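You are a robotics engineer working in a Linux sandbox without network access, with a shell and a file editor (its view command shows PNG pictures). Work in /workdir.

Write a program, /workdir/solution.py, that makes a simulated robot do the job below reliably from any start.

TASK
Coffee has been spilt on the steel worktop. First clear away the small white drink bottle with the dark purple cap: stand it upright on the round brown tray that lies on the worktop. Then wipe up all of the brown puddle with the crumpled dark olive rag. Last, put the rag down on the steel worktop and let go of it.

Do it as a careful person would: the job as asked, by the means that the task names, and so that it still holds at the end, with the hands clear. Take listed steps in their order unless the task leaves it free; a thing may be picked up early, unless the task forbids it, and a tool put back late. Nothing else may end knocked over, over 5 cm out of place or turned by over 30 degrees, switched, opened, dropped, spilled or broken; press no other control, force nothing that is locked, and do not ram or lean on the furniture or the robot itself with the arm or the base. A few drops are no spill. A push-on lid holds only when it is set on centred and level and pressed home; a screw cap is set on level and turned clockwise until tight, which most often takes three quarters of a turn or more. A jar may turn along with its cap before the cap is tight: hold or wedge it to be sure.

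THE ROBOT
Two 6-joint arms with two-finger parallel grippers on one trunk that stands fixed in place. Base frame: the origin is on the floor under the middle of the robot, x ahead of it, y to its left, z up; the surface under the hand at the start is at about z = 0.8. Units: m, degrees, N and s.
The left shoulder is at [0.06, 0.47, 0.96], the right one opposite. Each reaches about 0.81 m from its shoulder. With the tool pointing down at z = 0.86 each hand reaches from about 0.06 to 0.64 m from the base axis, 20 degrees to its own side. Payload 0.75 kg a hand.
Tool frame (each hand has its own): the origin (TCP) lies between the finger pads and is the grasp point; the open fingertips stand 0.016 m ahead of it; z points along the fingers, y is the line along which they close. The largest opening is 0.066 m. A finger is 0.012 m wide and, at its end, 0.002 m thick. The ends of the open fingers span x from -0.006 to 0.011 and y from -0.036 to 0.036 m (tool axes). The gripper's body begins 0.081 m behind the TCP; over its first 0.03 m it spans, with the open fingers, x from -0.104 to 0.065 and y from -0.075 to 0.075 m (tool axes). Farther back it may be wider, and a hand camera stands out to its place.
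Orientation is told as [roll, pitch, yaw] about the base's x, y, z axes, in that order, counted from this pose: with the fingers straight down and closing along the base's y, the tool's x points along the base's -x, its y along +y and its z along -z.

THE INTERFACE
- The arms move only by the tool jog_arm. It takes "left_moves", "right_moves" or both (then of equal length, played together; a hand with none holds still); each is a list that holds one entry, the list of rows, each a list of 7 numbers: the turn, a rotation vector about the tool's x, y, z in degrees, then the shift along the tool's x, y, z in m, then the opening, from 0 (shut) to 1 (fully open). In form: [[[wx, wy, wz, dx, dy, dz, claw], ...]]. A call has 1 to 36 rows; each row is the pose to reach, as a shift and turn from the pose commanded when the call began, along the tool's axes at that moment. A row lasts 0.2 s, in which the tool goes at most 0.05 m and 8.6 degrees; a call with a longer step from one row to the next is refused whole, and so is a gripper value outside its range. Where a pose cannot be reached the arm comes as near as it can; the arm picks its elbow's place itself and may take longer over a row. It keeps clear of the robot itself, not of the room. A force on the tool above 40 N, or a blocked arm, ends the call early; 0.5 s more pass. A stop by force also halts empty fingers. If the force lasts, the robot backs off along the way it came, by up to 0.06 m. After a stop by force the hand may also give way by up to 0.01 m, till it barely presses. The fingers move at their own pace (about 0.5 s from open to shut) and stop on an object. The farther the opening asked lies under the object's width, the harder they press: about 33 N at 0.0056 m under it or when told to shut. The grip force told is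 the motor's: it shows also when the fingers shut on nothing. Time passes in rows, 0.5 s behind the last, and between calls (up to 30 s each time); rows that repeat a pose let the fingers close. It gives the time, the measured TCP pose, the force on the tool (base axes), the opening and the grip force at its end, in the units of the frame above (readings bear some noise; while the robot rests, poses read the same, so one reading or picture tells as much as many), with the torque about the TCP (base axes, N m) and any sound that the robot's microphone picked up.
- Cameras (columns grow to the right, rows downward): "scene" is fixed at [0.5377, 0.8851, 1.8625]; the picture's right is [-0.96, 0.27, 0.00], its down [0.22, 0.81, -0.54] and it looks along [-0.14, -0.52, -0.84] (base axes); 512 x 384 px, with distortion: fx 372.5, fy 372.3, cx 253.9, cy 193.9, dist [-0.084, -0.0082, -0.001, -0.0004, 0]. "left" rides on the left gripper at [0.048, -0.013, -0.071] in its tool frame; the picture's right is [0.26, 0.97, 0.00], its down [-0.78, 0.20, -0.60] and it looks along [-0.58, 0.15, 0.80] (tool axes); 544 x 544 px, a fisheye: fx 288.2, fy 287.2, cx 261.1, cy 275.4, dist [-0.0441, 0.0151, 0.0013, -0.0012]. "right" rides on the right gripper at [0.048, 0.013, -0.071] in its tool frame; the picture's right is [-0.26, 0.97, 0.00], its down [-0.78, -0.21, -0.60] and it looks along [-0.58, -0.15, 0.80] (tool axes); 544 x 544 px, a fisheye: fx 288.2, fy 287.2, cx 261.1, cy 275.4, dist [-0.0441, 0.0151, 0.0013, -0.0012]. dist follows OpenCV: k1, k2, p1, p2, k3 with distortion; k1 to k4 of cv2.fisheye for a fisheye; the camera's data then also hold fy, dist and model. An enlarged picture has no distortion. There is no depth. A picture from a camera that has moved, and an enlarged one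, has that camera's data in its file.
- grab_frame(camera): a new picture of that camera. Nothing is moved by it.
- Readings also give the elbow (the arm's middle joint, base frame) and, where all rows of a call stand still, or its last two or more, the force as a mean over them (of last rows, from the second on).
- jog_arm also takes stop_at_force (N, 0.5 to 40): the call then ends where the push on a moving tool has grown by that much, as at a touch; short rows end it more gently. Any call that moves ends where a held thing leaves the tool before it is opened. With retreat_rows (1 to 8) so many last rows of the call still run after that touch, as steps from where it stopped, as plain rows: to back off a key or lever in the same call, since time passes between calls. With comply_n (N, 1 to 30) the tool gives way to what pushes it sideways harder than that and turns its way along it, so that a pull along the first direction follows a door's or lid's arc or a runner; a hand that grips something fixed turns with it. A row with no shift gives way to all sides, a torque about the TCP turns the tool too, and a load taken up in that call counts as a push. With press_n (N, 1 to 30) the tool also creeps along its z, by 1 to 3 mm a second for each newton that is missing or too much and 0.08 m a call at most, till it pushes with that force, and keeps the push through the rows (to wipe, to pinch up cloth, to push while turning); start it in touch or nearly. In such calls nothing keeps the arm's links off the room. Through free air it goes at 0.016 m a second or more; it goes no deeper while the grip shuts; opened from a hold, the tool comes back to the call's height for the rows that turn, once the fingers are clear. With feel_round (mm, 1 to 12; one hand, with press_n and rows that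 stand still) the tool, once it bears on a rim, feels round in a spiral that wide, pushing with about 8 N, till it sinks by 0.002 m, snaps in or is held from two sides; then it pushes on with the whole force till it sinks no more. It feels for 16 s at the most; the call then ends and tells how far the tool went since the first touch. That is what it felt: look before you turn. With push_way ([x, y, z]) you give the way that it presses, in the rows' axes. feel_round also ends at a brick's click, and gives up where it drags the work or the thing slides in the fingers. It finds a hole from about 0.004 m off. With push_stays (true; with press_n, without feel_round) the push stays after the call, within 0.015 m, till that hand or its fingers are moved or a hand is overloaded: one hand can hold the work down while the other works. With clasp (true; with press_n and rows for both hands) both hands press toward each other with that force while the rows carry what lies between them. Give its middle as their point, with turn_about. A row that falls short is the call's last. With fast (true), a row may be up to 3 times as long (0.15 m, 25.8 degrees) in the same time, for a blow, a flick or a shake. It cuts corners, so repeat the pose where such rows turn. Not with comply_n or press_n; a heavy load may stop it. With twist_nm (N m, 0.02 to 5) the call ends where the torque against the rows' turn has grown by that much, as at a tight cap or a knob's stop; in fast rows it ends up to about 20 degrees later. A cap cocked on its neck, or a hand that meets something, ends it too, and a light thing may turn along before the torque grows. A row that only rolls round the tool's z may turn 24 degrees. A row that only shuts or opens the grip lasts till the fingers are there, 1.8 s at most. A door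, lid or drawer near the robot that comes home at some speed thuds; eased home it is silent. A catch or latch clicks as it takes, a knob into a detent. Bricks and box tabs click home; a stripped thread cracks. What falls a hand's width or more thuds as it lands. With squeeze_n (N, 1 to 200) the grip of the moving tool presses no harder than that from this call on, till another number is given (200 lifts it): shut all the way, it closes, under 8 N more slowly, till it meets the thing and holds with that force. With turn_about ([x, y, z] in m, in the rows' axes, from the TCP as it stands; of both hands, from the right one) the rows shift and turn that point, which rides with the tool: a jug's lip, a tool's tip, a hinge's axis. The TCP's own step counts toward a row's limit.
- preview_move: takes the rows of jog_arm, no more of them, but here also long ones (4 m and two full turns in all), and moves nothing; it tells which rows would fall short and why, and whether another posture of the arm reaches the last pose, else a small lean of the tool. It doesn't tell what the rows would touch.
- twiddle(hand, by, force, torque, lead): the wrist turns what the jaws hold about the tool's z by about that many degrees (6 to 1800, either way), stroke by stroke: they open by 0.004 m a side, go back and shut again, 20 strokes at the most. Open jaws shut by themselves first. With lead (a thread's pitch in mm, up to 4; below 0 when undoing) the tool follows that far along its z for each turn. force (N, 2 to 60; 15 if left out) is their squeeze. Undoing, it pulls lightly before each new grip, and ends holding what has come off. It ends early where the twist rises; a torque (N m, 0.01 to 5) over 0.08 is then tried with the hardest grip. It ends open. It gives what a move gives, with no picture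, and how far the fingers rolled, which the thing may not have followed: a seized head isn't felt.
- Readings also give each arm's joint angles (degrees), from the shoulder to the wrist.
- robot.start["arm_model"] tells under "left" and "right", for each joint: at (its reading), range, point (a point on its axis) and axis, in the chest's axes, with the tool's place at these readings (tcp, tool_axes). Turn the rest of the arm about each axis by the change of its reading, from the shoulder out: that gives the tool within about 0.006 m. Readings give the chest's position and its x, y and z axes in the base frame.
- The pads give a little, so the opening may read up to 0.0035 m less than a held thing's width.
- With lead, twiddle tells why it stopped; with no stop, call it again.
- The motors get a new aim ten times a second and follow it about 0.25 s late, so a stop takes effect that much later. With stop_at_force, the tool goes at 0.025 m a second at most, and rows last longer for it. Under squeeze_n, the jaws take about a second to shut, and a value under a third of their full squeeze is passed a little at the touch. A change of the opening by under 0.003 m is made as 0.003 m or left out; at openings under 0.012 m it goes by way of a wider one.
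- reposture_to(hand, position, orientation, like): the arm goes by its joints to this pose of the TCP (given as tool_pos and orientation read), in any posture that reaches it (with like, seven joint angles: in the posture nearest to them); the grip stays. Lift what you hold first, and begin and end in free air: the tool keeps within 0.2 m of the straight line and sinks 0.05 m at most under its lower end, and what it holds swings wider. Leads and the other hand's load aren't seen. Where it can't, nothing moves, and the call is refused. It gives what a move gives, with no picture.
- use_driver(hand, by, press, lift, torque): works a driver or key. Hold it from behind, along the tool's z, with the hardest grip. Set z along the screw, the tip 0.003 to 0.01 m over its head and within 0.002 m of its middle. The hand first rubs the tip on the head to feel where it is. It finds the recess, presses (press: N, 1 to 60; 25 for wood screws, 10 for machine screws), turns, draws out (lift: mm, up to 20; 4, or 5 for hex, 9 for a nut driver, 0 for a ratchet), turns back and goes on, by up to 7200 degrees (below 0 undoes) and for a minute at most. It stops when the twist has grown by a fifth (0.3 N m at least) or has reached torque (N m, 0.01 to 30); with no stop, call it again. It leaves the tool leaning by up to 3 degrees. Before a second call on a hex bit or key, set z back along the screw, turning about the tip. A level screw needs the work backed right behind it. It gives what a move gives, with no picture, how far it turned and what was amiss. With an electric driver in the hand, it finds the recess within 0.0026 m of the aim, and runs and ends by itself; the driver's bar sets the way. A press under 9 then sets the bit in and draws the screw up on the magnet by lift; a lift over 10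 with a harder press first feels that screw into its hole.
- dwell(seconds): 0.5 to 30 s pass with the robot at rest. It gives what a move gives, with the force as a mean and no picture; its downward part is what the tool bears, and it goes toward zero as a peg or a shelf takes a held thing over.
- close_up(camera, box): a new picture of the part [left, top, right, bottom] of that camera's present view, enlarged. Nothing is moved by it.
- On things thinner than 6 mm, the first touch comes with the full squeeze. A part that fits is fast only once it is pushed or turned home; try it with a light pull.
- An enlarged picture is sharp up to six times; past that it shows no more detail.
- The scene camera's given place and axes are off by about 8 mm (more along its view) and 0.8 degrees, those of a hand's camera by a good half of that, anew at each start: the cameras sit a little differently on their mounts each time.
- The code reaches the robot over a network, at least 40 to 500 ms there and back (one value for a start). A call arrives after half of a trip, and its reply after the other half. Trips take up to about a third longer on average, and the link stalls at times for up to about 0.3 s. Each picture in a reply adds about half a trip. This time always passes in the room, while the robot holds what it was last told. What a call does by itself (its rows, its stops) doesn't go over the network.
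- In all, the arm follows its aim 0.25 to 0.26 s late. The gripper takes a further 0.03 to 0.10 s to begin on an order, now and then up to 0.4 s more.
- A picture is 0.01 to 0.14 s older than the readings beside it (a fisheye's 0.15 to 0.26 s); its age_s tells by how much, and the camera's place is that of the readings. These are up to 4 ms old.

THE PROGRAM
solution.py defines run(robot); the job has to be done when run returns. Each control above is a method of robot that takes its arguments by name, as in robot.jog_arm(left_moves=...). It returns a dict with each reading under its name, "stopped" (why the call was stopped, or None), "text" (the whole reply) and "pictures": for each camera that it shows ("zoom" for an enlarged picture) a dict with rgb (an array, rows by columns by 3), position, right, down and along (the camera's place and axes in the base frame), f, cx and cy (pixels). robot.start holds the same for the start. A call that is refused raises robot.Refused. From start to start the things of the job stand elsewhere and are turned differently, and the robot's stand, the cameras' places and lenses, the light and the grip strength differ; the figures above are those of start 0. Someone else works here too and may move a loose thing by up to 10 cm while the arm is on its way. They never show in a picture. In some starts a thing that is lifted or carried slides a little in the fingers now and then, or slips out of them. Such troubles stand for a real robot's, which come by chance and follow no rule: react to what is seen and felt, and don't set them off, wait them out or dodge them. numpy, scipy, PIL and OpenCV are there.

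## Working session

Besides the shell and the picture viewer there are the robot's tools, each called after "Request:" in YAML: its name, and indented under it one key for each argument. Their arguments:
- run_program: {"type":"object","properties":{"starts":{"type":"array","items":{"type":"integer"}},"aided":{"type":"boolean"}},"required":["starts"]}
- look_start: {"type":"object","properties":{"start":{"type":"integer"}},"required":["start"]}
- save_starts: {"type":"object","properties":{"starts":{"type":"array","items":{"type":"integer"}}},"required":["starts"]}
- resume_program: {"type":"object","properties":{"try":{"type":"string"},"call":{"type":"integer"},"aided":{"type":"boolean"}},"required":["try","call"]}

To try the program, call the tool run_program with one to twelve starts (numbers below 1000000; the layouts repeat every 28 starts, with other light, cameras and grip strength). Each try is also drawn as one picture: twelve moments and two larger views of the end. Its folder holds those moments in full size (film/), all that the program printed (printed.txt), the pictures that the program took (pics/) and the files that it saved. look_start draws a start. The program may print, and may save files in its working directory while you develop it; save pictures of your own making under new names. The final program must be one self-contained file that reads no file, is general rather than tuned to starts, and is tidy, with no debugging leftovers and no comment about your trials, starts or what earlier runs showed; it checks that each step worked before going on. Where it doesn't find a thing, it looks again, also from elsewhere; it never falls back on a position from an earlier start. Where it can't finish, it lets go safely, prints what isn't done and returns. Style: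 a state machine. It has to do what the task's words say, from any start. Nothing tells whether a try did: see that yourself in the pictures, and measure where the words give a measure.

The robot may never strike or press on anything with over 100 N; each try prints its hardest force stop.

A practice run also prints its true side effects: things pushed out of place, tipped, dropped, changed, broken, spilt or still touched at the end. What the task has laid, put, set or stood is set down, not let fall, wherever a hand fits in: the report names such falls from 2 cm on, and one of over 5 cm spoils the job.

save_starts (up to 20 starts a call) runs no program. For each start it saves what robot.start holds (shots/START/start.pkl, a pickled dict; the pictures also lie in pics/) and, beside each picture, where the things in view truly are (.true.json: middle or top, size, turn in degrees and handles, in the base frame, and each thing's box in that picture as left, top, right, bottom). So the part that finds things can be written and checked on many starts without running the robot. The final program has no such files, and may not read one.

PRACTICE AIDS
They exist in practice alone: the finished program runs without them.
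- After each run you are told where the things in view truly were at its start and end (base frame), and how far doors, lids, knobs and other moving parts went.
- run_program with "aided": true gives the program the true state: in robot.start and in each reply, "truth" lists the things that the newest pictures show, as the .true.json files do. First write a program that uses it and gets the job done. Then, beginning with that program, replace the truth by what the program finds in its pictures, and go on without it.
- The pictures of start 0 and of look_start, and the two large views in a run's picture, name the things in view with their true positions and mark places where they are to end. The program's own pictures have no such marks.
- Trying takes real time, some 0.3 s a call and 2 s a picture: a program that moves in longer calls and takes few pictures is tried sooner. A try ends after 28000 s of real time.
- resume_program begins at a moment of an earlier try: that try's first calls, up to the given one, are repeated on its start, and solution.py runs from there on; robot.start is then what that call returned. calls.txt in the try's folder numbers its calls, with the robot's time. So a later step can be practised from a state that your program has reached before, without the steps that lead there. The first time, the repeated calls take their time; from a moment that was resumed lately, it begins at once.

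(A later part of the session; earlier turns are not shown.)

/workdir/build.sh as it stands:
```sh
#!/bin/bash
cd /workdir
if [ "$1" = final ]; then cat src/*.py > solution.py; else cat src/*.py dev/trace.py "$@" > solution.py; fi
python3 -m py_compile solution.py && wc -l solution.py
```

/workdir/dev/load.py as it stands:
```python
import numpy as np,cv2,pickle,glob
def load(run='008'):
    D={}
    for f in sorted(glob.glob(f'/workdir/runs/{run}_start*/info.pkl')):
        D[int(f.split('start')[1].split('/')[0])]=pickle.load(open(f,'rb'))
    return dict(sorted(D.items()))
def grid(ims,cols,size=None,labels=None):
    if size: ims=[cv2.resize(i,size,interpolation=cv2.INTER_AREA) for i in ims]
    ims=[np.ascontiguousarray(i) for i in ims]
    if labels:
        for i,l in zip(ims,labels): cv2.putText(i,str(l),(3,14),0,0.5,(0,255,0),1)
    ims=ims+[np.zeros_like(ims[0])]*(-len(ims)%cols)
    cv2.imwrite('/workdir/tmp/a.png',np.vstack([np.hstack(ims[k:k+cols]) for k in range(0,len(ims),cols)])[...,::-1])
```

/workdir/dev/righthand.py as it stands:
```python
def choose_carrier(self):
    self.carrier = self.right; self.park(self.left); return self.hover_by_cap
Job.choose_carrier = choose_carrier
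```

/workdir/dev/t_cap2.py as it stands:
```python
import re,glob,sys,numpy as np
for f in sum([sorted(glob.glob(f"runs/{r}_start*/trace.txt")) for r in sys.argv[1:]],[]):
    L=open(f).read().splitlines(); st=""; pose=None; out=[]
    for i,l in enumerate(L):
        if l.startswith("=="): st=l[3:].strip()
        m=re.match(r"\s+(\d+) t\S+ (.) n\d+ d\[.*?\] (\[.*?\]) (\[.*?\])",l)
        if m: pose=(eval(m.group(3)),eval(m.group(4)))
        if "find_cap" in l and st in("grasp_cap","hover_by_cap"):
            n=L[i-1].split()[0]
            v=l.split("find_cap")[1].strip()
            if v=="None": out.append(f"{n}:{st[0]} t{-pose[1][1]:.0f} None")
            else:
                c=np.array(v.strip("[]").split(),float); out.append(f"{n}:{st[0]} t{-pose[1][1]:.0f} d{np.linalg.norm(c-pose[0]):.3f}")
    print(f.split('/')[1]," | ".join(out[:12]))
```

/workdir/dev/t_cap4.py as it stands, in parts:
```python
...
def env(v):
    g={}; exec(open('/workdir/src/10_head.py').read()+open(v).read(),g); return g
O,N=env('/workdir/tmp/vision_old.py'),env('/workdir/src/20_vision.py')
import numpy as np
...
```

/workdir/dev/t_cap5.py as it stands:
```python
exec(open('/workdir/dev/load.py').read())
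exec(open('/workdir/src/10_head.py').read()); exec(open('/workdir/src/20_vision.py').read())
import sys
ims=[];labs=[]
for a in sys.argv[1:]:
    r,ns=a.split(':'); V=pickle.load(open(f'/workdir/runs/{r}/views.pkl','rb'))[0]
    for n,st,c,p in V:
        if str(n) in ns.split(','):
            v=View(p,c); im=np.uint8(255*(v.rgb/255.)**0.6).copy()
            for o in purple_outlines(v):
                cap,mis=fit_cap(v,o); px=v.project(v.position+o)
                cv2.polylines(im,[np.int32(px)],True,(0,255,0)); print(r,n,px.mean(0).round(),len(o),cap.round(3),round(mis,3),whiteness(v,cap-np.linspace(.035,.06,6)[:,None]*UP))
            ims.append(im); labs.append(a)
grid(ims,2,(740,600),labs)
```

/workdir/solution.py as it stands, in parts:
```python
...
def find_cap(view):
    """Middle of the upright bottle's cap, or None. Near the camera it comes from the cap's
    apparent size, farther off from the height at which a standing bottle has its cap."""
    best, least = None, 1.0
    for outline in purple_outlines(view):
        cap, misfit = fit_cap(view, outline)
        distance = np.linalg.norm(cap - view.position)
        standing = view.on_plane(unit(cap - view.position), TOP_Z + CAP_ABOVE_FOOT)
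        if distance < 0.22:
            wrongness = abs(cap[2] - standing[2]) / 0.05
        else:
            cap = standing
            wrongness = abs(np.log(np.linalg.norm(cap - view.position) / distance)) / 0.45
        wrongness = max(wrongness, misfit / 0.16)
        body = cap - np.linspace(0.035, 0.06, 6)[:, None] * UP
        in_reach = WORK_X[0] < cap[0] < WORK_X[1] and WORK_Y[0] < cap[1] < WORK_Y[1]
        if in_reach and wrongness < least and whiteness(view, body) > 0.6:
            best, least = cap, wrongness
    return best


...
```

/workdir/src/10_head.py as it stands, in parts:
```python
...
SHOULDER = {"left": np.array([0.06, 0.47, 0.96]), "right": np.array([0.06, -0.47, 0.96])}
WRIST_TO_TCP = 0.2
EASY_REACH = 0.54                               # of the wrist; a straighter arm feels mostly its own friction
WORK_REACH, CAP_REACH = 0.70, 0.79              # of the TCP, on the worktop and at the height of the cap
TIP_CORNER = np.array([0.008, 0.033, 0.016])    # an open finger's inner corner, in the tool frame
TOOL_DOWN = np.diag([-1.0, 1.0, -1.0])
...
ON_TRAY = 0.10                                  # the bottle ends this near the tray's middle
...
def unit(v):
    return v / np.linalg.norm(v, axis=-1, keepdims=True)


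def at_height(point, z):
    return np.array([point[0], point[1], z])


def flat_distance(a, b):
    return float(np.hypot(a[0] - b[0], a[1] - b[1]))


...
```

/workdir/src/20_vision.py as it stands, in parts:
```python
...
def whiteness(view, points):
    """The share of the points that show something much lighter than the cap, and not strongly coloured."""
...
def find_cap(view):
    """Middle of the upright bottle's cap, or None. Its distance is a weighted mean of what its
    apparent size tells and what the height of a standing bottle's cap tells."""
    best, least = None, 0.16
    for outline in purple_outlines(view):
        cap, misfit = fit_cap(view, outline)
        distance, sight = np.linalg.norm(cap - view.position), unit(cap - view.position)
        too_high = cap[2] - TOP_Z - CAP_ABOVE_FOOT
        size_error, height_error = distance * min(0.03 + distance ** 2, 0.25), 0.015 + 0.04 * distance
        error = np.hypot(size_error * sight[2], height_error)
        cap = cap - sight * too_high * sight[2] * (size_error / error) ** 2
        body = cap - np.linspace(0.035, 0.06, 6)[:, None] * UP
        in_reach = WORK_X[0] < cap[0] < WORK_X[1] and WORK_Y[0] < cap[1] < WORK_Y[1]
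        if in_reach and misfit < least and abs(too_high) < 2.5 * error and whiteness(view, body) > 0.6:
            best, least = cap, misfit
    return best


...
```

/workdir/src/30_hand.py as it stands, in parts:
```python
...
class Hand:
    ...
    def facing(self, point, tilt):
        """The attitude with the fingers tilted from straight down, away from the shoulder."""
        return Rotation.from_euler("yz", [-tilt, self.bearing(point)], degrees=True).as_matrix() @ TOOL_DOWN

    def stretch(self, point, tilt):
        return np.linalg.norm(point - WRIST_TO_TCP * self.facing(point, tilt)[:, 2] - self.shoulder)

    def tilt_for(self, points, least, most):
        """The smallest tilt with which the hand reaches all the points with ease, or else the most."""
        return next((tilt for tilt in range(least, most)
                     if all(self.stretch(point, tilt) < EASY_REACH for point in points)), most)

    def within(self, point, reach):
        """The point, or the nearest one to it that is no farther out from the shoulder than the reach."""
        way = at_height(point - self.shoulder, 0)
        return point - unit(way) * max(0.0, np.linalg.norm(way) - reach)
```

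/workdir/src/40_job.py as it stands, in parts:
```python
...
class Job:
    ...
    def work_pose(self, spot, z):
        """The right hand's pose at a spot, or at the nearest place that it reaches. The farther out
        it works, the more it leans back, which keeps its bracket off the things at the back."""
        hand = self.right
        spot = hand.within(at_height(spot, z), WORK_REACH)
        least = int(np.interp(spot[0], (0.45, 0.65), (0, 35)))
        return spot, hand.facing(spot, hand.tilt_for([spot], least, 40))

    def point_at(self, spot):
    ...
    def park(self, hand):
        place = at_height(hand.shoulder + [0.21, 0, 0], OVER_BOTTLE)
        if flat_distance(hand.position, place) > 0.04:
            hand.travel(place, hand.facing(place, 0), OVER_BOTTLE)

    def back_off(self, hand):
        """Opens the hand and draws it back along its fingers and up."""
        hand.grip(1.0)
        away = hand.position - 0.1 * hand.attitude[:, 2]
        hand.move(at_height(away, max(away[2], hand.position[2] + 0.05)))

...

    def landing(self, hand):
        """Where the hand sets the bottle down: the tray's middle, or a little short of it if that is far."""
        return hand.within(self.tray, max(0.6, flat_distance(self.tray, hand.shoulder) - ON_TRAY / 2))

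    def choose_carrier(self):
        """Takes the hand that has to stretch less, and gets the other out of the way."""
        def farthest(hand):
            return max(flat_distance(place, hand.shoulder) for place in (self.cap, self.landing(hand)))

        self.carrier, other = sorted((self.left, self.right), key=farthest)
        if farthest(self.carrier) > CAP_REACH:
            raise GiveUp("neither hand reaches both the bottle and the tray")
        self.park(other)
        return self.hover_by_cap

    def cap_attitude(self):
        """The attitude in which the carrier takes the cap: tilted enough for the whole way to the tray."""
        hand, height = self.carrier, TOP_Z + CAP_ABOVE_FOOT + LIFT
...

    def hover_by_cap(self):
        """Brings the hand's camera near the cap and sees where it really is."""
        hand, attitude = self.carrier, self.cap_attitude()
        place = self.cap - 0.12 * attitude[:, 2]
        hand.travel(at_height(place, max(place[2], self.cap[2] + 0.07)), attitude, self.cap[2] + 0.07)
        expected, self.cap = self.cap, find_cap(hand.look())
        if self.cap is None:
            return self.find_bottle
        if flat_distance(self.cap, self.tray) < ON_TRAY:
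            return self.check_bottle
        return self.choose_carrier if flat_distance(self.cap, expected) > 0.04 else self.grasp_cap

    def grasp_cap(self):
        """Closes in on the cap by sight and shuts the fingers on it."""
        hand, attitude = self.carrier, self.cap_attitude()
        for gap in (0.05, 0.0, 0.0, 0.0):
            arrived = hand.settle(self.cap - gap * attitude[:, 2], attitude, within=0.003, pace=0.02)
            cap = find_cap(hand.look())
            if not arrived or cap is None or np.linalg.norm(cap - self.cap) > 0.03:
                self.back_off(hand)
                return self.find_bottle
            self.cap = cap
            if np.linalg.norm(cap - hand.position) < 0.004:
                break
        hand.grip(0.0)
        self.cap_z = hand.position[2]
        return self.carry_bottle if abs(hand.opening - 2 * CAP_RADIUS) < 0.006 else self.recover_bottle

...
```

View /workdir/tmp/a.png

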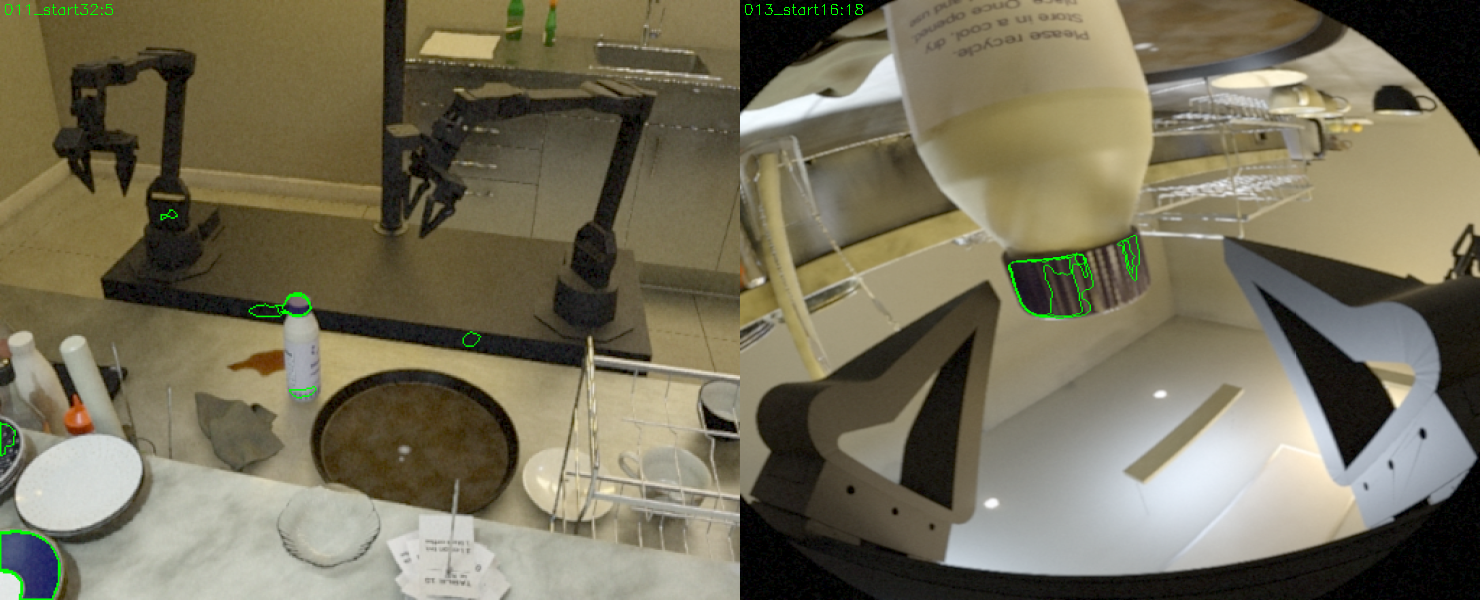

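```bash
cd /workdir && python3 - <<'EOF'
def sub(f,a,b):
    s=open(f).read(); assert s.count(a)==1,(f,a,s.count(a)); open(f,'w').write(s.replace(a,b))
sub('src/20_vision.py','best, least = None, 0.16','best, least = None, 1.0')
sub('src/20_vision.py','''        if in_reach and misfit < least and abs(too_high) < 2.5 * error and whiteness(view, body) > 0.6:
            best, least = cap, misfit
''','''        wrongness = np.hypot(misfit / 0.16, too_high / (2.5 * error))
        if in_reach and wrongness < least and whiteness(view, body) > 0.6:
            best, least = cap, wrongness
''')
sub('src/10_head.py','''WRIST_TO_TCP = 0.2
EASY_REACH = 0.54                               # of the wrist; a straighter arm feels mostly its own friction
WORK_REACH, CAP_REACH = 0.70, 0.79              # of the TCP, on the worktop and at the height of the cap
''','''# The fingers tilt outward as the hand reaches farther. That keeps the elbow bent: a straight
# arm feels little but its own friction. Reaches from the shoulder, and the tilts that go with them:
CAP_REACH, CAP_TILT = (0.63, 0.77), (40, 70)
WORK_REACH, WORK_TILT = (0.53, 0.70), (0, 42)
''')
s=open('src/30_hand.py').read()
a=s.index('    def stretch(self'); b=s.index('    def within(self')
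s=s[:a]+'''    def reach_to(self, point):
        return flat_distance(point, self.shoulder)

'''+s[b:]
s=s.replace('''        way = at_height(point - self.shoulder, 0)
        return point - unit(way) * max(0.0, np.linalg.norm(way) - reach)''','''        return point - unit(at_height(point - self.shoulder, 0)) * max(0.0, self.reach_to(point) - reach)''')
open('src/30_hand.py','w').write(s)
sub('src/40_job.py','''        spot = hand.within(at_height(spot, z), WORK_REACH)
        least = int(np.interp(spot[0], (0.45, 0.65), (0, 35)))
        return spot, hand.facing(spot, hand.tilt_for([spot], least, 40))
''','''        spot = hand.within(at_height(spot, z), WORK_REACH[1])
        tilt = max(np.interp(hand.reach_to(spot), WORK_REACH, WORK_TILT), np.interp(spot[0], (0.45, 0.65), (0, 35)))
        return spot, hand.facing(spot, tilt)
''')
s=open('src/40_job.py').read()
a=s.index('    def landing(self'); b=s.index('    def hover_by_cap(self')
s=s[:a]+'''    def landing(self, hand):
        """Where the hand sets the bottle down: the tray's middle, or a little short of it if that is far."""
        return hand.within(self.tray, max(CAP_REACH[0], hand.reach_to(self.tray) - ON_TRAY / 2))

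    def carrying_reach(self, hand):
        return max(hand.reach_to(self.cap), hand.reach_to(self.landing(hand)))

    def choose_carrier(self):
        """Takes the hand that has to stretch less, and gets the other out of the way."""
        self.carrier, other = sorted((self.left, self.right), key=self.carrying_reach)
        self.park(other)
        return self.hover_by_cap

    def cap_attitude(self):
        return self.carrier.facing(self.cap, np.interp(self.carrying_reach(self.carrier), CAP_REACH, CAP_TILT))

'''+s[b:]
open('src/40_job.py','w').write(s)
sub('src/40_job.py','''            if not arrived or cap is None or np.linalg.norm(cap - self.cap) > 0.03:
                self.back_off(hand)
                return self.find_bottle
            self.cap = cap
''','''            if not arrived or cap is None:
                return self.recover_bottle
            expected, self.cap = self.cap, cap
            if np.linalg.norm(cap - expected) > 0.03:
                self.back_off(hand)
                return self.choose_carrier
''')
EOF
python3 dev/t_cap4.py; ./build.sh dev/bottleonly.py dev/righthand.py
```

```text
time 0.5443193912506104 0.18977902312668002
start scene 40 old n37 med 16 max 51 | new n38 med 16 max 40 | diff med 4.8 max 15.7
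start left 40 old n2 med 16 max 26 | new n2 med 24 max 30 | diff med 22.6 max 24.2
start right 40 old n16 med 14 max 31 | new n17 med 13 max 33 | diff med 7.1 max 32.8
find_bottle scene 46 old n45 med 22 max 52 | new n46 med 25 max 42 | diff med 5.1 max 36.4
find_bottle left 47 old n47 med 13 max 48 | new n47 med 15 max 38 | diff med 6.5 max 24.6
hover_by_cap left 30 old n30 med 10 max 34 | new n30 med 8 max 22 | diff med 6.3 max 21.7
hover_by_cap right 17 old n17 med 20 max 66 | new n17 med 17 max 24 | diff med 6.2 max 50.3
grasp_cap left 63 old n63 med 10 max 23 | new n63 med 9 max 21 | diff med 0.9 max 5.5
grasp_cap right 22 old n8 med 12 max 24 | new n22 med 20 max 82 | diff med 2.7 max 7.7
check_bottle scene 20 old n19 med 23 max 54 | new n20 med 21 max 64 | diff med 3.6 max 19.2
check_bottle left 27 old n27 med 10 max 22 | new n27 med 9 max 18 | diff med 1.9 max 6.0
('runs/010_start9', 8, 'grasp_cap', 'left') [ 0.423 -0.05   0.968] [ 0.42  -0.048  0.97 ] [ 0.407 -0.045  0.98 ]
('runs/011_start33', 11, 'grasp_cap', 'left') [ 0.454 -0.06   0.966] [ 0.452 -0.058  0.968] [ 0.45  -0.052  0.98 ]
('runs/011_start37', 12, 'grasp_cap', 'left') [ 0.413 -0.038  0.964] [ 0.41  -0.034  0.966] [ 0.407 -0.045  0.98 ]
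('runs/011_start37', 35, 'check_bottle', 'scene') [0.464 0.081 0.98 ] [0.465 0.072 0.975] [0.469 0.135 0.985]
('runs/012_start9', 8, 'grasp_cap', 'left') [ 0.424 -0.051  0.967] [ 0.421 -0.048  0.969] [ 0.407 -0.045  0.98 ]
('runs/013_start16', 18, 'grasp_cap', 'right') None [ 0.524 -0.054  1.016] [ 0.453 -0.073  0.98 ]
('runs/013_start16', 37, 'grasp_cap', 'right') None [ 0.523 -0.05   1.015] [ 0.453 -0.073  0.98 ]
('runs/013_start16', 59, 'grasp_cap', 'right') None [ 0.519 -0.052  1.015] [ 0.453 -0.073  0.98 ]
('runs/013_start23', 11, 'grasp_cap', 'right') [ 0.414 -0.099  0.967] [ 0.409 -0.103  0.968] [ 0.395 -0.094  0.98 ]
('runs/013_start43', 12, 'grasp_cap', 'right') [ 0.418 -0.118  0.989] [ 0.412 -0.122  0.987] [ 0.414 -0.124  0.98 ]
('runs/013_start43', 30, 'grasp_cap', 'right') [ 0.416 -0.119  0.988] [ 0.412 -0.122  0.987] [ 0.414 -0.124  0.98 ]
871 solution.py<string>:268: RuntimeWarning: divide by zero encountered in log
```

Request:
run_program:
  starts: [43,23,16,9]
  aided: true

```text
start 43: the program ran to its end; ended at 56 s after 31 calls; force stops 0; side effects: none; picture: runs/014_start43/film.png
truly, at the start (base frame, m): yoghurt drink bottle middle [0.414, -0.124, 0.893], turned 92.0 degrees; serving tray middle [0.48, 0.13, 0.812], turned -90.0 degrees; wiping rag middle [0.528, -0.175, 0.814], its own corners [[0.463, -0.123, 0.802], [0.552, -0.093, 0.802], [0.533, -0.085, 0.804], [0.459, -0.285, 0.811]], 31% lying open; steel worktop top [0.5, 0.15, 0.8], turned -90.0 degrees; bottle cap middle [0.414, -0.124, 0.98], turned 92.0 degrees
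truly, at the end (base frame, m): yoghurt drink bottle middle [0.475, 0.075, 0.898], turned 100.0 degrees; serving tray middle [0.48, 0.13, 0.812], turned -90.0 degrees; wiping rag middle [0.528, -0.175, 0.814], its own corners [[0.463, -0.123, 0.802], [0.552, -0.093, 0.802], [0.533, -0.085, 0.804], [0.459, -0.285, 0.811]], 31% lying open; steel worktop top [0.5, 0.15, 0.8], turned -90.0 degrees; scale power key middle [0.44, -0.462, 0.823], slid to -0.0 (shut 0.0, open 0.002); coffee cup middle [0.311, 0.663, 0.834], turned -178.0 degrees; scale tare key middle [0.459, -0.597, 0.823], slid to -0.0 (shut 0.0, open 0.002); bottle cap middle [0.628, -0.54, 1.106], turned 20.0 degrees; coffee cup middle [0.508, 0.528, 0.834], turned -117.0 degrees; bar scale middle [0.506, -0.522, 0.815], turned -82.0 degrees; saucer middle [0.52, 0.389, 0.81], turned -90.0 degrees; bottle cap middle [0.664, -0.446, 1.034], turned -98.0 degrees; blood orange syrup bottle middle [0.628, -0.54, 0.957], turned 20.0 degrees; coffee cup middle [0.495, 0.698, 0.834], turned -156.0 degrees; coconut milk bottle middle [0.664, -0.446, 0.919], turned -98.0 degrees; dish rack middle [0.696, 0.585, 0.966], turned -90.0 degrees
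truly, parts that move: scale power key slides from 0 (shut) to 2 (open) mm: -0 at the start, -0 to -0 on the way, -0 at the end; scale tare key slides from 0 (shut) to 2 (open) mm: -0 at the start, -0 to -0 on the way, -0 at the end
Done: the bottle stands on the tray, the puddle is wiped up, the rag is put down.
find_bott@0 choose_ca@5 hover_by_@6 grasp_cap@8 carry_bot@15 set_bottl@22 check_bot@27 find_spil@31 t 56.0

start 23: the program ran to its end; ended at 52 s after 33 calls; force stops 0; side effects: none; picture: runs/014_start23/film.png
truly, at the start (base frame, m): yoghurt drink bottle middle [0.395, -0.094, 0.893], turned 92.0 degrees; serving tray middle [0.48, 0.13, 0.812], turned -90.0 degrees; wiping rag middle [0.528, -0.175, 0.814], its own corners [[0.463, -0.123, 0.802], [0.552, -0.093, 0.802], [0.533, -0.085, 0.804], [0.459, -0.285, 0.811]], 31% lying open; steel worktop top [0.5, 0.15, 0.8], turned -90.0 degrees; bottle cap middle [0.395, -0.094, 0.98], turned 93.0 degrees; scale power key middle [0.44, -0.462, 0.823], slid to -0.0 (shut 0.0, open 0.002); bottle cap middle [0.686, -0.353, 0.949], turned -110.0 degrees; bottle cap middle [0.664, -0.446, 1.034], turned -98.0 degrees; mint sprig middle [0.673, -0.283, 0.837], turned -90.0 degrees; ribbed glass middle [0.673, -0.283, 0.836], turned -90.0 degrees; bar spoon middle [0.736, -0.225, 0.959], turned 132.0 degrees; steel muddler middle [0.719, -0.254, 0.883], turned -90.0 degrees; squeeze bottle middle [0.686, -0.353, 0.869], turned -110.0 degrees; coconut milk bottle middle [0.664, -0.446, 0.919], turned -98.0 degrees; bar scale middle [0.506, -0.522, 0.815], turned -82.0 degrees; long muddler middle [0.772, -0.229, 0.977], turned -90.0 degrees
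truly, at the end (base frame, m): yoghurt drink bottle middle [0.45, 0.105, 0.898], turned 99.0 degrees; serving tray middle [0.48, 0.13, 0.812], turned -90.0 degrees; wiping rag middle [0.528, -0.175, 0.814], its own corners [[0.463, -0.123, 0.802], [0.552, -0.093, 0.802], [0.533, -0.085, 0.804], [0.459, -0.285, 0.811]], 31% lying open; steel worktop top [0.5, 0.15, 0.8], turned -90.0 degrees; scale power key middle [0.44, -0.462, 0.823], slid to -0.0 (shut 0.0, open 0.002); coffee cup middle [0.311, 0.663, 0.834], turned -178.0 degrees; scale tare key middle [0.459, -0.597, 0.823], slid to -0.0 (shut 0.0, open 0.002); bottle cap middle [0.628, -0.54, 1.106], turned 20.0 degrees; coffee cup middle [0.508, 0.528, 0.834], turned -117.0 degrees; bar scale middle [0.506, -0.522, 0.815], turned -82.0 degrees; saucer middle [0.52, 0.389, 0.81], turned -90.0 degrees; bottle cap middle [0.664, -0.446, 1.034], turned -98.0 degrees; blood orange syrup bottle middle [0.628, -0.54, 0.957], turned 20.0 degrees; coffee cup middle [0.495, 0.698, 0.834], turned -156.0 degrees; bottle cap middle [0.45, 0.105, 0.985], turned 99.0 degrees; coconut milk bottle middle [0.664, -0.446, 0.919], turned -98.0 degrees
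truly, parts that move: scale power key slides from 0 (shut) to 2 (open) mm: -0 at the start, -0 to -0 on the way, -0 at the end; scale tare key slides from 0 (shut) to 2 (open) mm: -0 at the start, -0 to -0 on the way, -0 at the end
Done: the bottle stands on the tray, the puddle is wiped up, the rag is put down.
find_bott@0 choose_ca@5 hover_by_@6 grasp_cap@8 carry_bot@17 set_bottl@24 check_bot@29 find_spil@33 t 52.0

start 16: the program ran to its end; ended at 203 s after 151 calls; force stops 0; side effects: none; picture: runs/014_start16/film.png
truly, at the start (base frame, m): yoghurt drink bottle middle [0.453, -0.073, 0.893], turned -178.0 degrees; serving tray middle [0.565, 0.159, 0.812], turned -2.0 degrees; wiping rag middle [0.578, -0.125, 0.814], its own corners [[0.513, -0.073, 0.802], [0.602, -0.043, 0.802], [0.583, -0.036, 0.804], [0.509, -0.235, 0.811]], 31% lying open; steel worktop top [0.55, 0.2, 0.8], turned -90.0 degrees; bottle cap middle [0.453, -0.073, 0.98], turned -178.0 degrees; mint sprig middle [0.723, -0.233, 0.837], turned -90.0 degrees; bottle cap middle [0.736, -0.303, 0.949], turned -110.0 degrees
truly, at the end (base frame, m): yoghurt drink bottle middle [0.516, 0.105, 0.898], turned -173.0 degrees; serving tray middle [0.565, 0.159, 0.812], turned -2.0 degrees; wiping rag middle [0.578, -0.125, 0.814], its own corners [[0.513, -0.073, 0.802], [0.602, -0.043, 0.802], [0.583, -0.036, 0.804], [0.509, -0.235, 0.811]], 31% lying open; steel worktop top [0.55, 0.2, 0.8], turned -90.0 degrees; scale power key middle [0.49, -0.413, 0.823], slid to -0.0 (shut 0.0, open 0.002); scale tare key middle [0.509, -0.547, 0.823], slid to -0.0 (shut 0.0, open 0.002); coffee cup middle [0.361, 0.713, 0.834], turned -178.0 degrees; bar scale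 middle [0.556, -0.472, 0.815], turned -82.0 degrees; bottle cap middle [0.678, -0.49, 1.106], turned 20.0 degrees; coffee cup middle [0.558, 0.578, 0.834], turned -117.0 degrees; saucer middle [0.571, 0.439, 0.81], turned -90.0 degrees; blood orange syrup bottle middle [0.678, -0.49, 0.957], turned 20.0 degrees
truly, parts that move: scale tare key slides from 0 (shut) to 2 (open) mm: -0 at the start, -0 to -0 on the way, -0 at the end; scale power key slides from 0 (shut) to 2 (open) mm: -0 at the start, -0 to -0 on the way, -0 at the end
Done: the bottle stands on the tray, the puddle is wiped up, the rag is put down.
find_bott@0 choose_ca@6 hover_by_@7 grasp_cap@9 recover_b@18 find_bott@21 choose_ca@28 hover_by_@29 grasp_cap@31 recover_b@41 find_bott@44 choose_ca@52 hover_by_@53 grasp_cap@55 choose_ca@64 hover_by_@64 grasp_cap@67 recover_b@84 find_bott@87 choose_ca@97 hover_by_@98 grasp_cap@100 recover_b@107 find_bott@110 choose_ca@117 hover_by_@118 grasp_cap@120 carry_bot@134 set_bottl@142 check_bot@147 find_spil@151 t 202.5

start 9: the program ran to its end; ended at 225 s after 140 calls; force stops 0; side effects: none; picture: runs/014_start9/film.png
truly, at the start (base frame, m): yoghurt drink bottle middle [0.407, -0.045, 0.893], turned 5.0 degrees; serving tray middle [0.48, 0.18, 0.812], turned -90.0 degrees; wiping rag middle [0.528, -0.125, 0.814], its own corners [[0.463, -0.073, 0.802], [0.552, -0.043, 0.802], [0.533, -0.035, 0.804], [0.459, -0.235, 0.811]], 31% lying open; steel worktop top [0.5, 0.2, 0.8], turned -90.0 degrees; bottle cap middle [0.407, -0.045, 0.98], turned 5.0 degrees; scale power key middle [0.44, -0.412, 0.823], slid to -0.0 (shut 0.0, open 0.002); saucer middle [0.52, 0.439, 0.81], turned -90.0 degrees
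truly, at the end (base frame, m): yoghurt drink bottle middle [0.407, -0.045, 0.893], turned 5.0 degrees; serving tray middle [0.48, 0.18, 0.812], turned -90.0 degrees; wiping rag middle [0.528, -0.125, 0.814], its own corners [[0.463, -0.073, 0.802], [0.552, -0.043, 0.802], [0.533, -0.035, 0.804], [0.459, -0.235, 0.811]], 31% lying open; steel worktop top [0.5, 0.2, 0.8], turned -90.0 degrees; scale power key middle [0.44, -0.412, 0.823], slid to -0.0 (shut 0.0, open 0.002); scale tare key middle [0.459, -0.547, 0.823], slid to -0.0 (shut 0.0, open 0.002); bottle cap middle [0.628, -0.49, 1.106], turned 20.0 degrees; coffee cup middle [0.311, 0.713, 0.834], turned -178.0 degrees; bar scale middle [0.506, -0.472, 0.815], turned -82.0 degrees; coffee cup middle [0.508, 0.578, 0.834], turned -117.0 degrees; saucer middle [0.52, 0.439, 0.81], turned -90.0 degrees; blood orange syrup bottle middle [0.628, -0.49, 0.957], turned 20.0 degrees; bottle cap middle [0.664, -0.396, 1.034], turned -98.0 degrees; bottle cap middle [0.648, -0.668, 1.034], turned -145.0 degrees
truly, parts that move: scale power key slides from 0 (shut) to 2 (open) mm: -0 at the start, -0 to -0 on the way, -0 at the end; scale tare key slides from 0 (shut) to 2 (open) mm: -0 at the start, -0 to -0 on the way, -0 at the end
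Stopped: no success at the step 'find_bottle'. Not done: stand the bottle on the tray, wipe up the puddle, put the rag down.
find_bott@0 choose_ca@4 hover_by_@5 grasp_cap@7 recover_b@14 find_bott@17 choose_ca@22 hover_by_@23 grasp_cap@25 recover_b@32 find_bott@35 choose_ca@40 hover_by_@41 grasp_cap@43 recover_b@47 find_bott@50 choose_ca@55 hover_by_@56 grasp_cap@58 recover_b@66 find_bott@69 choose_ca@74 hover_by_@75 grasp_cap@77 recover_b@85 find_bott@88 choose_ca@93 hover_by_@94 grasp_cap@96 recover_b@104 find_bott@107 choose_ca@112 hover_by_@113 grasp_cap@115 recover_b@120 find_bott@123 choose_ca@128 hover_by_@129 grasp_cap@131 recover_b@135 t 225.1
```

```bash
cd /workdir && python3 dev/t_cap2.py 014; sed -n '/== grasp_cap/,+14p' runs/014_start9/trace.txt | head -32| cut -c1-150;  sed -n '/== grasp_cap/,+14p' runs/014_start16/trace.txt | head -32| cut -c1-150; python3 dev/t_cap5.py 014_start9:14,47 014_start16:18,41 | awk '$5>100 || $6>100'
```

```text
014_start16 9:h t64 d0.142 | 14:g t66 d0.062 | 16:g t66 d0.017 | 18:g t66 None | 31:h t65 d0.132 | 33:g t66 d0.055 | 35:g t66 d0.018 | 37:g t67 d0.004 | 39:g t66 d0.011 | 55:h t65 d0.136 | 58:g t66 d0.048 | 61:g t66 d0.031
014_start23 8:h t54 d0.139 | 11:g t54 d0.052 | 13:g t53 d0.005 | 15:g t54 d0.001
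014_start43 8:h t52 d0.115 | 11:g t52 d0.047 | 13:g t52 d0.002
014_start9 7:h t56 d0.117 | 10:g t57 d0.053 | 12:g t56 d0.019 | 14:g t57 None | 25:h t56 d0.121 | 29:g t57 d0.047 | 32:g t57 None | 43:h t56 d0.117 | 45:g t57 d0.049 | 47:g t57 None | 58:h t56 d0.119 | 63:g t57 d0.048
== grasp_cap
  8 t17.0 r n7 d[-0.008 -0.023  0.064] [0.3825, -0.0786, 1.0122] [-0.5, -57.0, 51.1] F [-8.6, -11.3, 0.0] op 0.066  
  9 t18.1 r n2 d[ 0.002 -0.003  0.   ] [0.3854, -0.0797, 1.0128] [0.7, -57.3, 49.5] F [-5.2, -6.9, 2.6] op 0.066  
  10 grab_frame {'camera': 'right'} [('yogh', [0.407, -0.045, 0.893], 0), ('serv', [0.48, 0.18, 0.812], 0), ('wipi', [0.528, -0.125, 0.814], None)]
     find_cap [ 0.4156 -0.0463  0.984 ]
  11 t20.2 r n6 d[-0.    -0.002  0.053] [0.4138, -0.047, 0.9818] [0.0, -56.5, 50.3] F [-11.2, -11.5, 0.6] op 0.066  
  12 grab_frame {'camera': 'right'} [('yogh', [0.407, -0.045, 0.893], 0), ('serv', [0.48, 0.18, 0.812], 0), ('wipi', [0.528, -0.125, 0.814], None)]
     find_cap [ 0.4314 -0.0411  0.9828]
  13 t21.8 r n3 d[-0.01  -0.01   0.013] [0.4323, -0.0401, 0.9834] [-0.4, -57.3, 50.4] F [-12.6, -9.4, -1.1] op 0.066  
  14 grab_frame {'camera': 'right'} [('yogh', [0.407, -0.045, 0.893], 0), ('serv', [0.48, 0.18, 0.812], 0), ('wipi', [0.528, -0.125, 0.814], None)]
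     find_cap None
== recover_bottle
  15 t24.0 r n6 d[0. 0. 0.] [0.4327, -0.0398, 0.9838] [-0.3, -57.4, 50.4] F [-8.6, -8.3, 0.3] op 0.066  
  16 t24.8 r n1 d[0. 0. 0.] [0.4328, -0.0398, 0.9841] [-0.3, -57.4, 50.4] F [-9.0, -7.8, 0.8] op 0.066  
  17 t26.5 r n5 d[ 0.  -0.  -0.1] [0.382, -0.1004, 1.0288] [-0.2, -56.6, 50.4] F [12.2, 12.3, -0.8] op 0.066  
== grasp_cap
  26 t45.3 r n7 d[-0.012 -0.02   0.068] [0.3882, -0.0738, 1.0113] [0.5, -57.1, 50.1] F [-10.2, -11.5, -0.6] op 0.066  
  27 t46.3 r n2 d[ 0.002 -0.003  0.   ] [0.3912, -0.0748, 1.0117] [-0.5, -57.5, 50.6] F [-3.2, -4.2, 4.6] op 0.066  
  28 t47.5 r n2 d[ 0.003  0.    -0.   ] [0.3913, -0.0755, 1.0106] [0.1, -57.2, 49.6] F [-2.1, -1.1, 2.4] op 0.066  
  29 grab_frame {'camera': 'right'} [('yogh', [0.407, -0.045, 0.893], 0), ('serv', [0.48, 0.18, 0.812], 0), ('wipi', [0.528, -0.125, 0.814], None)]
     find_cap [ 0.4147 -0.0449  0.9838]
  30 t49.3 r n5 d[0.002 0.002 0.047] [0.4129, -0.0492, 0.979] [0.0, -55.8, 49.9] F [-10.6, -11.0, 0.5] op 0.066  
  31 t50.4 r n2 d[-0.006  0.001  0.001] [0.4159, -0.045, 0.9831] [0.1, -57.1, 49.7] F [-9.6, -12.9, 1.2] op 0.066  
  32 grab_frame {'camera': 'right'} [('yogh', [0.407, -0.045, 0.893], 0), ('serv', [0.48, 0.18, 0.812], 0), ('wipi', [0.528, -0.125, 0.814], None)]
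     find_cap None
== recover_bottle
  33 t52.5 r n6 d[0. 0. 0.] [0.4157, -0.0442, 0.9837] [0.3, -57.2, 49.6] F [-6.8, -9.7, 0.9] op 0.066  
  34 t53.3 r n1 d[0. 0. 0.] [0.4157, -0.044, 0.9839] [0.3, -57.2, 49.6] F [-6.1, -10.3, 1.4] op 0.066  
  35 t55.1 r n5 d[ 0.  -0.  -0.1] [0.3648, -0.1028, 1.0294] [0.0, -56.7, 50.4] F [10.0, 13.1, -2.3] op 0.066  
== find_bottle
== grasp_cap
  44 t73.9 r n7 d[-0.012 -0.016  0.065] [0.3868, -0.0751, 1.0106] [0.3, -56.8, 50.0] F [-9.2, -12.1, 0.5] op 0.066  
== grasp_cap
  10 t17.4 r n8 d[0.009 0.026 0.089] [0.3862, -0.1751, 1.0457] [0.6, -63.5, 41.3] F [-9.2, -8.1, -1.5] op 0.066  
  11 t18.2 r n8 d[0.004 0.023 0.083] [0.3864, -0.1742, 1.045] [0.7, -63.5, 41.3] F [-9.1, -8.9, -0.5] op 0.066  
  12 t19.1 r n8 d[0.004 0.023 0.082] [0.389, -0.1717, 1.0427] [0.9, -63.3, 41.1] F [-10.6, -9.0, -0.5] op 0.066  
  13 t21.3 r n8 d[0.003 0.023 0.078] [0.4247, -0.1078, 1.0055] [-0.1, -65.9, 44.9] F [-9.9, -10.3, 0.8] op 0.066  
  14 grab_frame {'camera': 'right'} [('yogh', [0.453, -0.073, 0.893], 0), ('serv', [0.565, 0.159, 0.812], 0), ('wipi', [0.578, -0.125, 0.814], None)]
     find_cap [ 0.4701 -0.0734  0.9822]
  15 t23.3 r n6 d[-0.002 -0.008  0.061] [0.4684, -0.0723, 0.9832] [0.0, -66.1, 45.0] F [-11.7, -9.9, -0.3] op 0.066  
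  16 grab_frame {'camera': 'right'} [('yogh', [0.453, -0.073, 0.893], 0), ('serv', [0.565, 0.159, 0.812], 0), ('wipi', [0.578, -0.125, 0.814], None)]
     find_cap [ 0.4826 -0.0705  0.9924]
  17 t24.6 r n3 d[-0.013 -0.009  0.007] [0.4828, -0.0702, 0.9932] [-0.4, -66.1, 45.0] F [-11.9, -11.4, -1.7] op 0.066  
  18 grab_frame {'camera': 'right'} [('yogh', [0.453, -0.073, 0.893], 0), ('serv', [0.565, 0.159, 0.812], 0), ('wipi', [0.578, -0.125, 0.814], None)]
     find_cap None
== recover_bottle
  19 t26.6 r n6 d[0. 0. 0.] [0.4832, -0.07, 0.9936] [-0.4, -66.2, 45.0] F [-11.3, -9.4, 0.6] op 0.066  
== grasp_cap
  32 t49.2 r n8 d[0.011 0.014 0.081] [0.4274, -0.1074, 1.0028] [0.3, -65.6, 44.2] F [-9.0, -10.9, 1.0] op 0.066  
  33 grab_frame {'camera': 'right'} [('yogh', [0.453, -0.073, 0.893], 0), ('serv', [0.565, 0.159, 0.812], 0), ('wipi', [0.578, -0.125, 0.814], None)]
     find_cap [ 0.4671 -0.0758  0.9821]
  34 t51.2 r n6 d[-0.002 -0.005  0.054] [0.4671, -0.0736, 0.9839] [0.0, -66.0, 44.8] F [-11.4, -9.8, 1.8] op 0.066  
  35 grab_frame {'camera': 'right'} [('yogh', [0.453, -0.073, 0.893], 0), ('serv', [0.565, 0.159, 0.812], 0), ('wipi', [0.578, -0.125, 0.814], None)]
     find_cap [ 0.483  -0.0705  0.9916]
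  36 t52.6 r n3 d[-0.013 -0.009  0.009] [0.483, -0.0707, 0.9913] [-0.4, -66.6, 44.8] F [-10.9, -12.1, 0.3] op 0.066  
  37 grab_frame {'camera': 'right'} [('yogh', [0.453, -0.073, 0.893], 0), ('serv', [0.565, 0.159, 0.812], 0), ('wipi', [0.578, -0.125, 0.814], None)]
     find_cap [ 0.4805 -0.0702  0.9877]
  38 t53.8 r n2 d[0.004 0.002 0.   ] [0.4826, -0.0712, 0.9886] [0.3, -65.9, 44.0] F [-7.0, -11.0, 1.4] op 0.066  
  39 grab_frame {'camera': 'right'} [('yogh', [0.453, -0.073, 0.893], 0), ('serv', [0.565, 0.159, 0.812], 0), ('wipi', [0.578, -0.125, 0.814], None)]
     find_cap [ 0.4908 -0.0653  0.9915]
  40 t56.1 r n6 d[0. 0. 0.] [0.4818, -0.0699, 0.9886] [-0.2, -65.8, 44.6] F [-8.7, -7.3, -0.4] op 0.0319  
  41 t56.9 r n1 d[0. 0. 0.] [0.4819, -0.0699, 0.9886] [-0.1, -65.8, 44.6] F [-7.9, -6.9, 0.3] op 0.0319  
== grasp_cap
  56 t83.5 r n8 d[0.011 0.015 0.085] [0.432, -0.1056, 0.9987] [0.4, -65.7, 43.6] F [-10.3, -9.8, 1.6] op 0.0659  
014_start9 14 [333. 304.] 39 [0.907 0.65  1.174] 0.196 0.0
014_start9 14 [286. 311.] 78 [0.753 0.286 1.088] 0.233 0.0
014_start9 14 [321. 277.] 33 [1.123 0.906 1.107] 0.275 0.0
014_start9 14 [297. 288.] 142 [0.609 0.166 1.025] 0.382 0.0
014_start9 14 [248. 277.] 141 [0.696 0.167 1.004] 0.309 0.0
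014_start9 14 [337. 275.] 105 [0.606 0.254 1.025] 0.382 0.0
014_start9 14 [326. 250.] 40 [0.825 0.56  0.992] 0.214 0.0
014_start9 14 [234. 250.] 26 [1.445 0.72  0.908] 0.328 0.0
014_start9 14 [333. 237.] 23 [1.161 1.123 0.944] 0.122 0.0
014_start9 14 [272. 236.] 36 [0.973 0.506 0.915] 0.27 0.0
014_start9 14 [365. 251.] 149 [0.503 0.165 0.995] 0.265 0.0
014_start9 14 [311. 237.] 73 [0.699 0.34  0.958] 0.435 0.0
014_start9 14 [337. 225.] 35 [0.79  0.585 0.928] 0.332 0.0
014_start9 14 [351. 228.] 63 [0.726 0.542 0.951] 0.349 0.0
014_start9 14 [308. 221.] 35 [1.004 0.739 0.878] 0.264 0.0
014_start9 14 [334. 214.] 39 [0.866 0.707 0.882] 0.228 0.0
014_start9 14 [217. 283.] 224 [0.525 0.003 0.99 ] 0.406 0.0
014_start9 14 [281. 192.] 58 [0.78  0.376 0.84 ] 0.192 0.0
014_start9 14 [463. 411.] 51 [0.462 0.547 1.446] 0.208 0.0
014_start9 14 [478. 398.] 22 [0.49  1.293 1.897] 0.092 0.0
014_start9 14 [305. 262.] 35 [1.004 0.671 1.019] 0.053 0.0
014_start9 14 [396. 260.] 24 [0.88  1.203 1.112] 0.181 0.0
014_start9 14 [347. 260.] 244 [0.447 0.03  0.99 ] 0.25 0.0
014_start9 14 [254. 257.] 438 [ 0.434 -0.041  0.981] 0.185 0.6666666666666666
014_start9 47 [206. 277.] 41 [1.049 0.306 0.988] 0.225 0.0
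014_start9 47 [199. 291.] 167 [0.594 0.034 0.994] 0.332 0.0
014_start9 47 [299. 251.] 35 [1.041 0.707 0.97 ] 0.354 0.0
014_start9 47 [214. 262.] 66 [0.82  0.2   0.962] 0.395 0.0
014_start9 47 [315. 253.] 90 [0.717 0.376 0.988] 0.327 0.0
014_start9 47 [288. 240.] 28 [1.146 0.783 0.915] 0.174 0.0
014_start9 47 [275. 247.] 108 [0.665 0.217 0.964] 0.425 0.0
014_start9 47 [211. 231.] 41 [1.031 0.349 0.865] 0.185 0.0
014_start9 47 [316. 227.] 37 [1.023 0.823 0.894] 0.395 0.0
014_start9 47 [208. 217.] 62 [0.826 0.211 0.872] 0.152 0.16666666666666666
014_start9 47 [296. 218.] 51 [0.839 0.49  0.885] 0.479 0.16666666666666666
014_start9 47 [245. 246.] 281 [0.473 0.    0.973] 0.328 0.5
014_start9 47 [250. 253.] 408 [ 0.418 -0.048  0.979] 0.09 0.3333333333333333
014_start9 47 [251. 254.] 418 [ 0.414 -0.05   0.98 ] 0.053 0.16666666666666666
014_start9 47 [-1378. -1536.] 26 [ 1.001  0.409 -0.211] 0.265 0.0
014_start16 18 [440. 380.] 31 [0.707 0.853 1.753] 0.212 0.0
014_start16 18 [273. 304.] 86 [0.737 0.125 1.107] 0.44 0.0
014_start16 18 [298. 304.] 180 [0.621 0.067 1.073] 0.184 0.0
014_start16 18 [362. 279.] 28 [1.148 0.977 1.362] 0.364 0.0
014_start16 18 [377. 278.] 46 [0.809 0.544 1.208] 0.316 0.0
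014_start16 18 [235. 282.] 249 [ 0.552 -0.033  1.013] 0.376 0.6666666666666666
014_start16 18 [234. 223.] 23 [1.496 0.585 0.987] 0.208 0.0
014_start16 18 [288. 214.] 54 [0.956 0.404 0.99 ] 0.112 0.0
014_start16 18 [318. 214.] 44 [0.938 0.5   1.008] 0.344 0.0
014_start16 18 [442. 382.] 103 [0.505 0.199 1.232] 0.219 0.0
014_start16 18 [291. 271.] 349 [ 0.511 -0.032  1.007] 0.341 0.0
```

View /workdir/tmp/a.png

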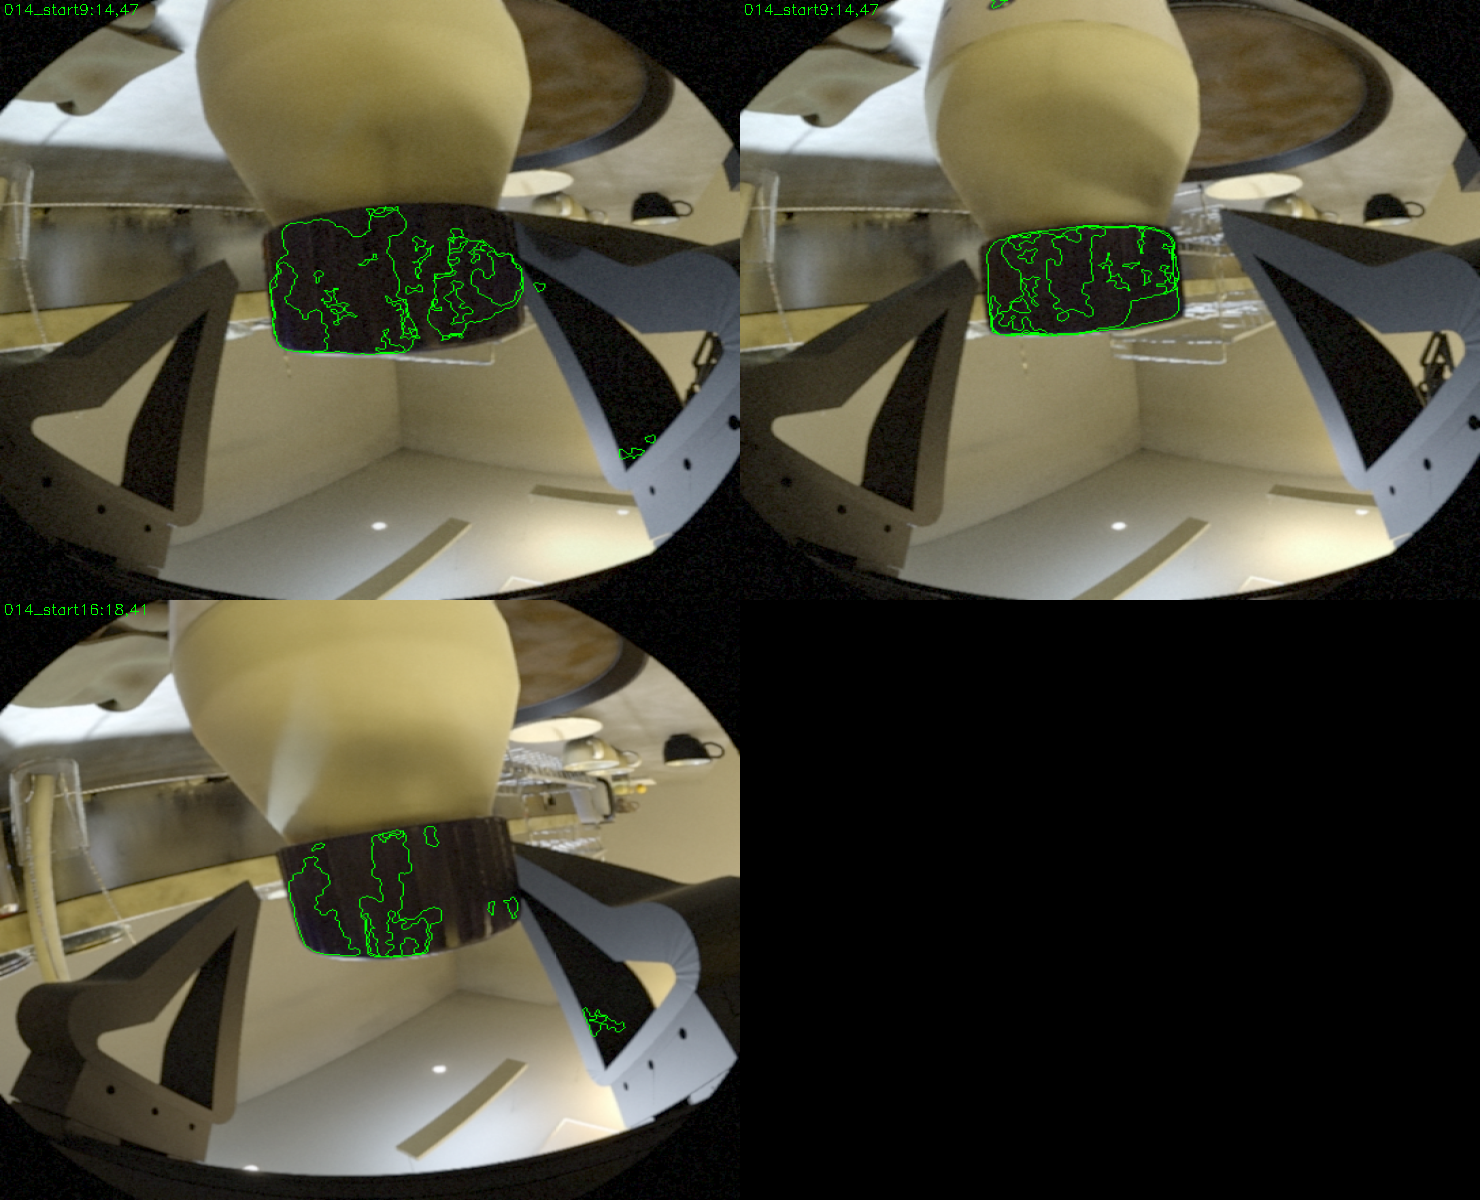

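```bash
cd /workdir && head -16 runs/014_start9/calls.txt | cut -c1-120; cat > dev/e7.py <<'EOF'
def run(robot):
    import pickle
    out=[]
    a=robot.grab_frame(camera="right")["pictures"]["right"]; out.append((1,"x","right",a))
    for k,box in enumerate(([150,150,400,370],[190,200,360,320])):
        out.append((2+k,"x","right",robot.close_up(camera="right",box=box)["pictures"]["zoom"]))
    pickle.dump((out,{}),open("views.pkl","wb"))
EOF
./build.sh dev/e7.py
```

```text
1 3.6 s jog_arm
2 6.8 s jog_arm
3 7.0 s grab_frame
4 7.3 s grab_frame
5 10.8 s jog_arm
6 14.7 s jog_arm
7 14.8 s grab_frame
8 17.0 s jog_arm
9 18.1 s jog_arm
10 18.2 s grab_frame
11 20.2 s jog_arm
12 20.3 s grab_frame
13 21.8 s jog_arm
14 21.9 s grab_frame
15 24.0 s jog_arm
16 24.8 s jog_arm
874 solution.py
```

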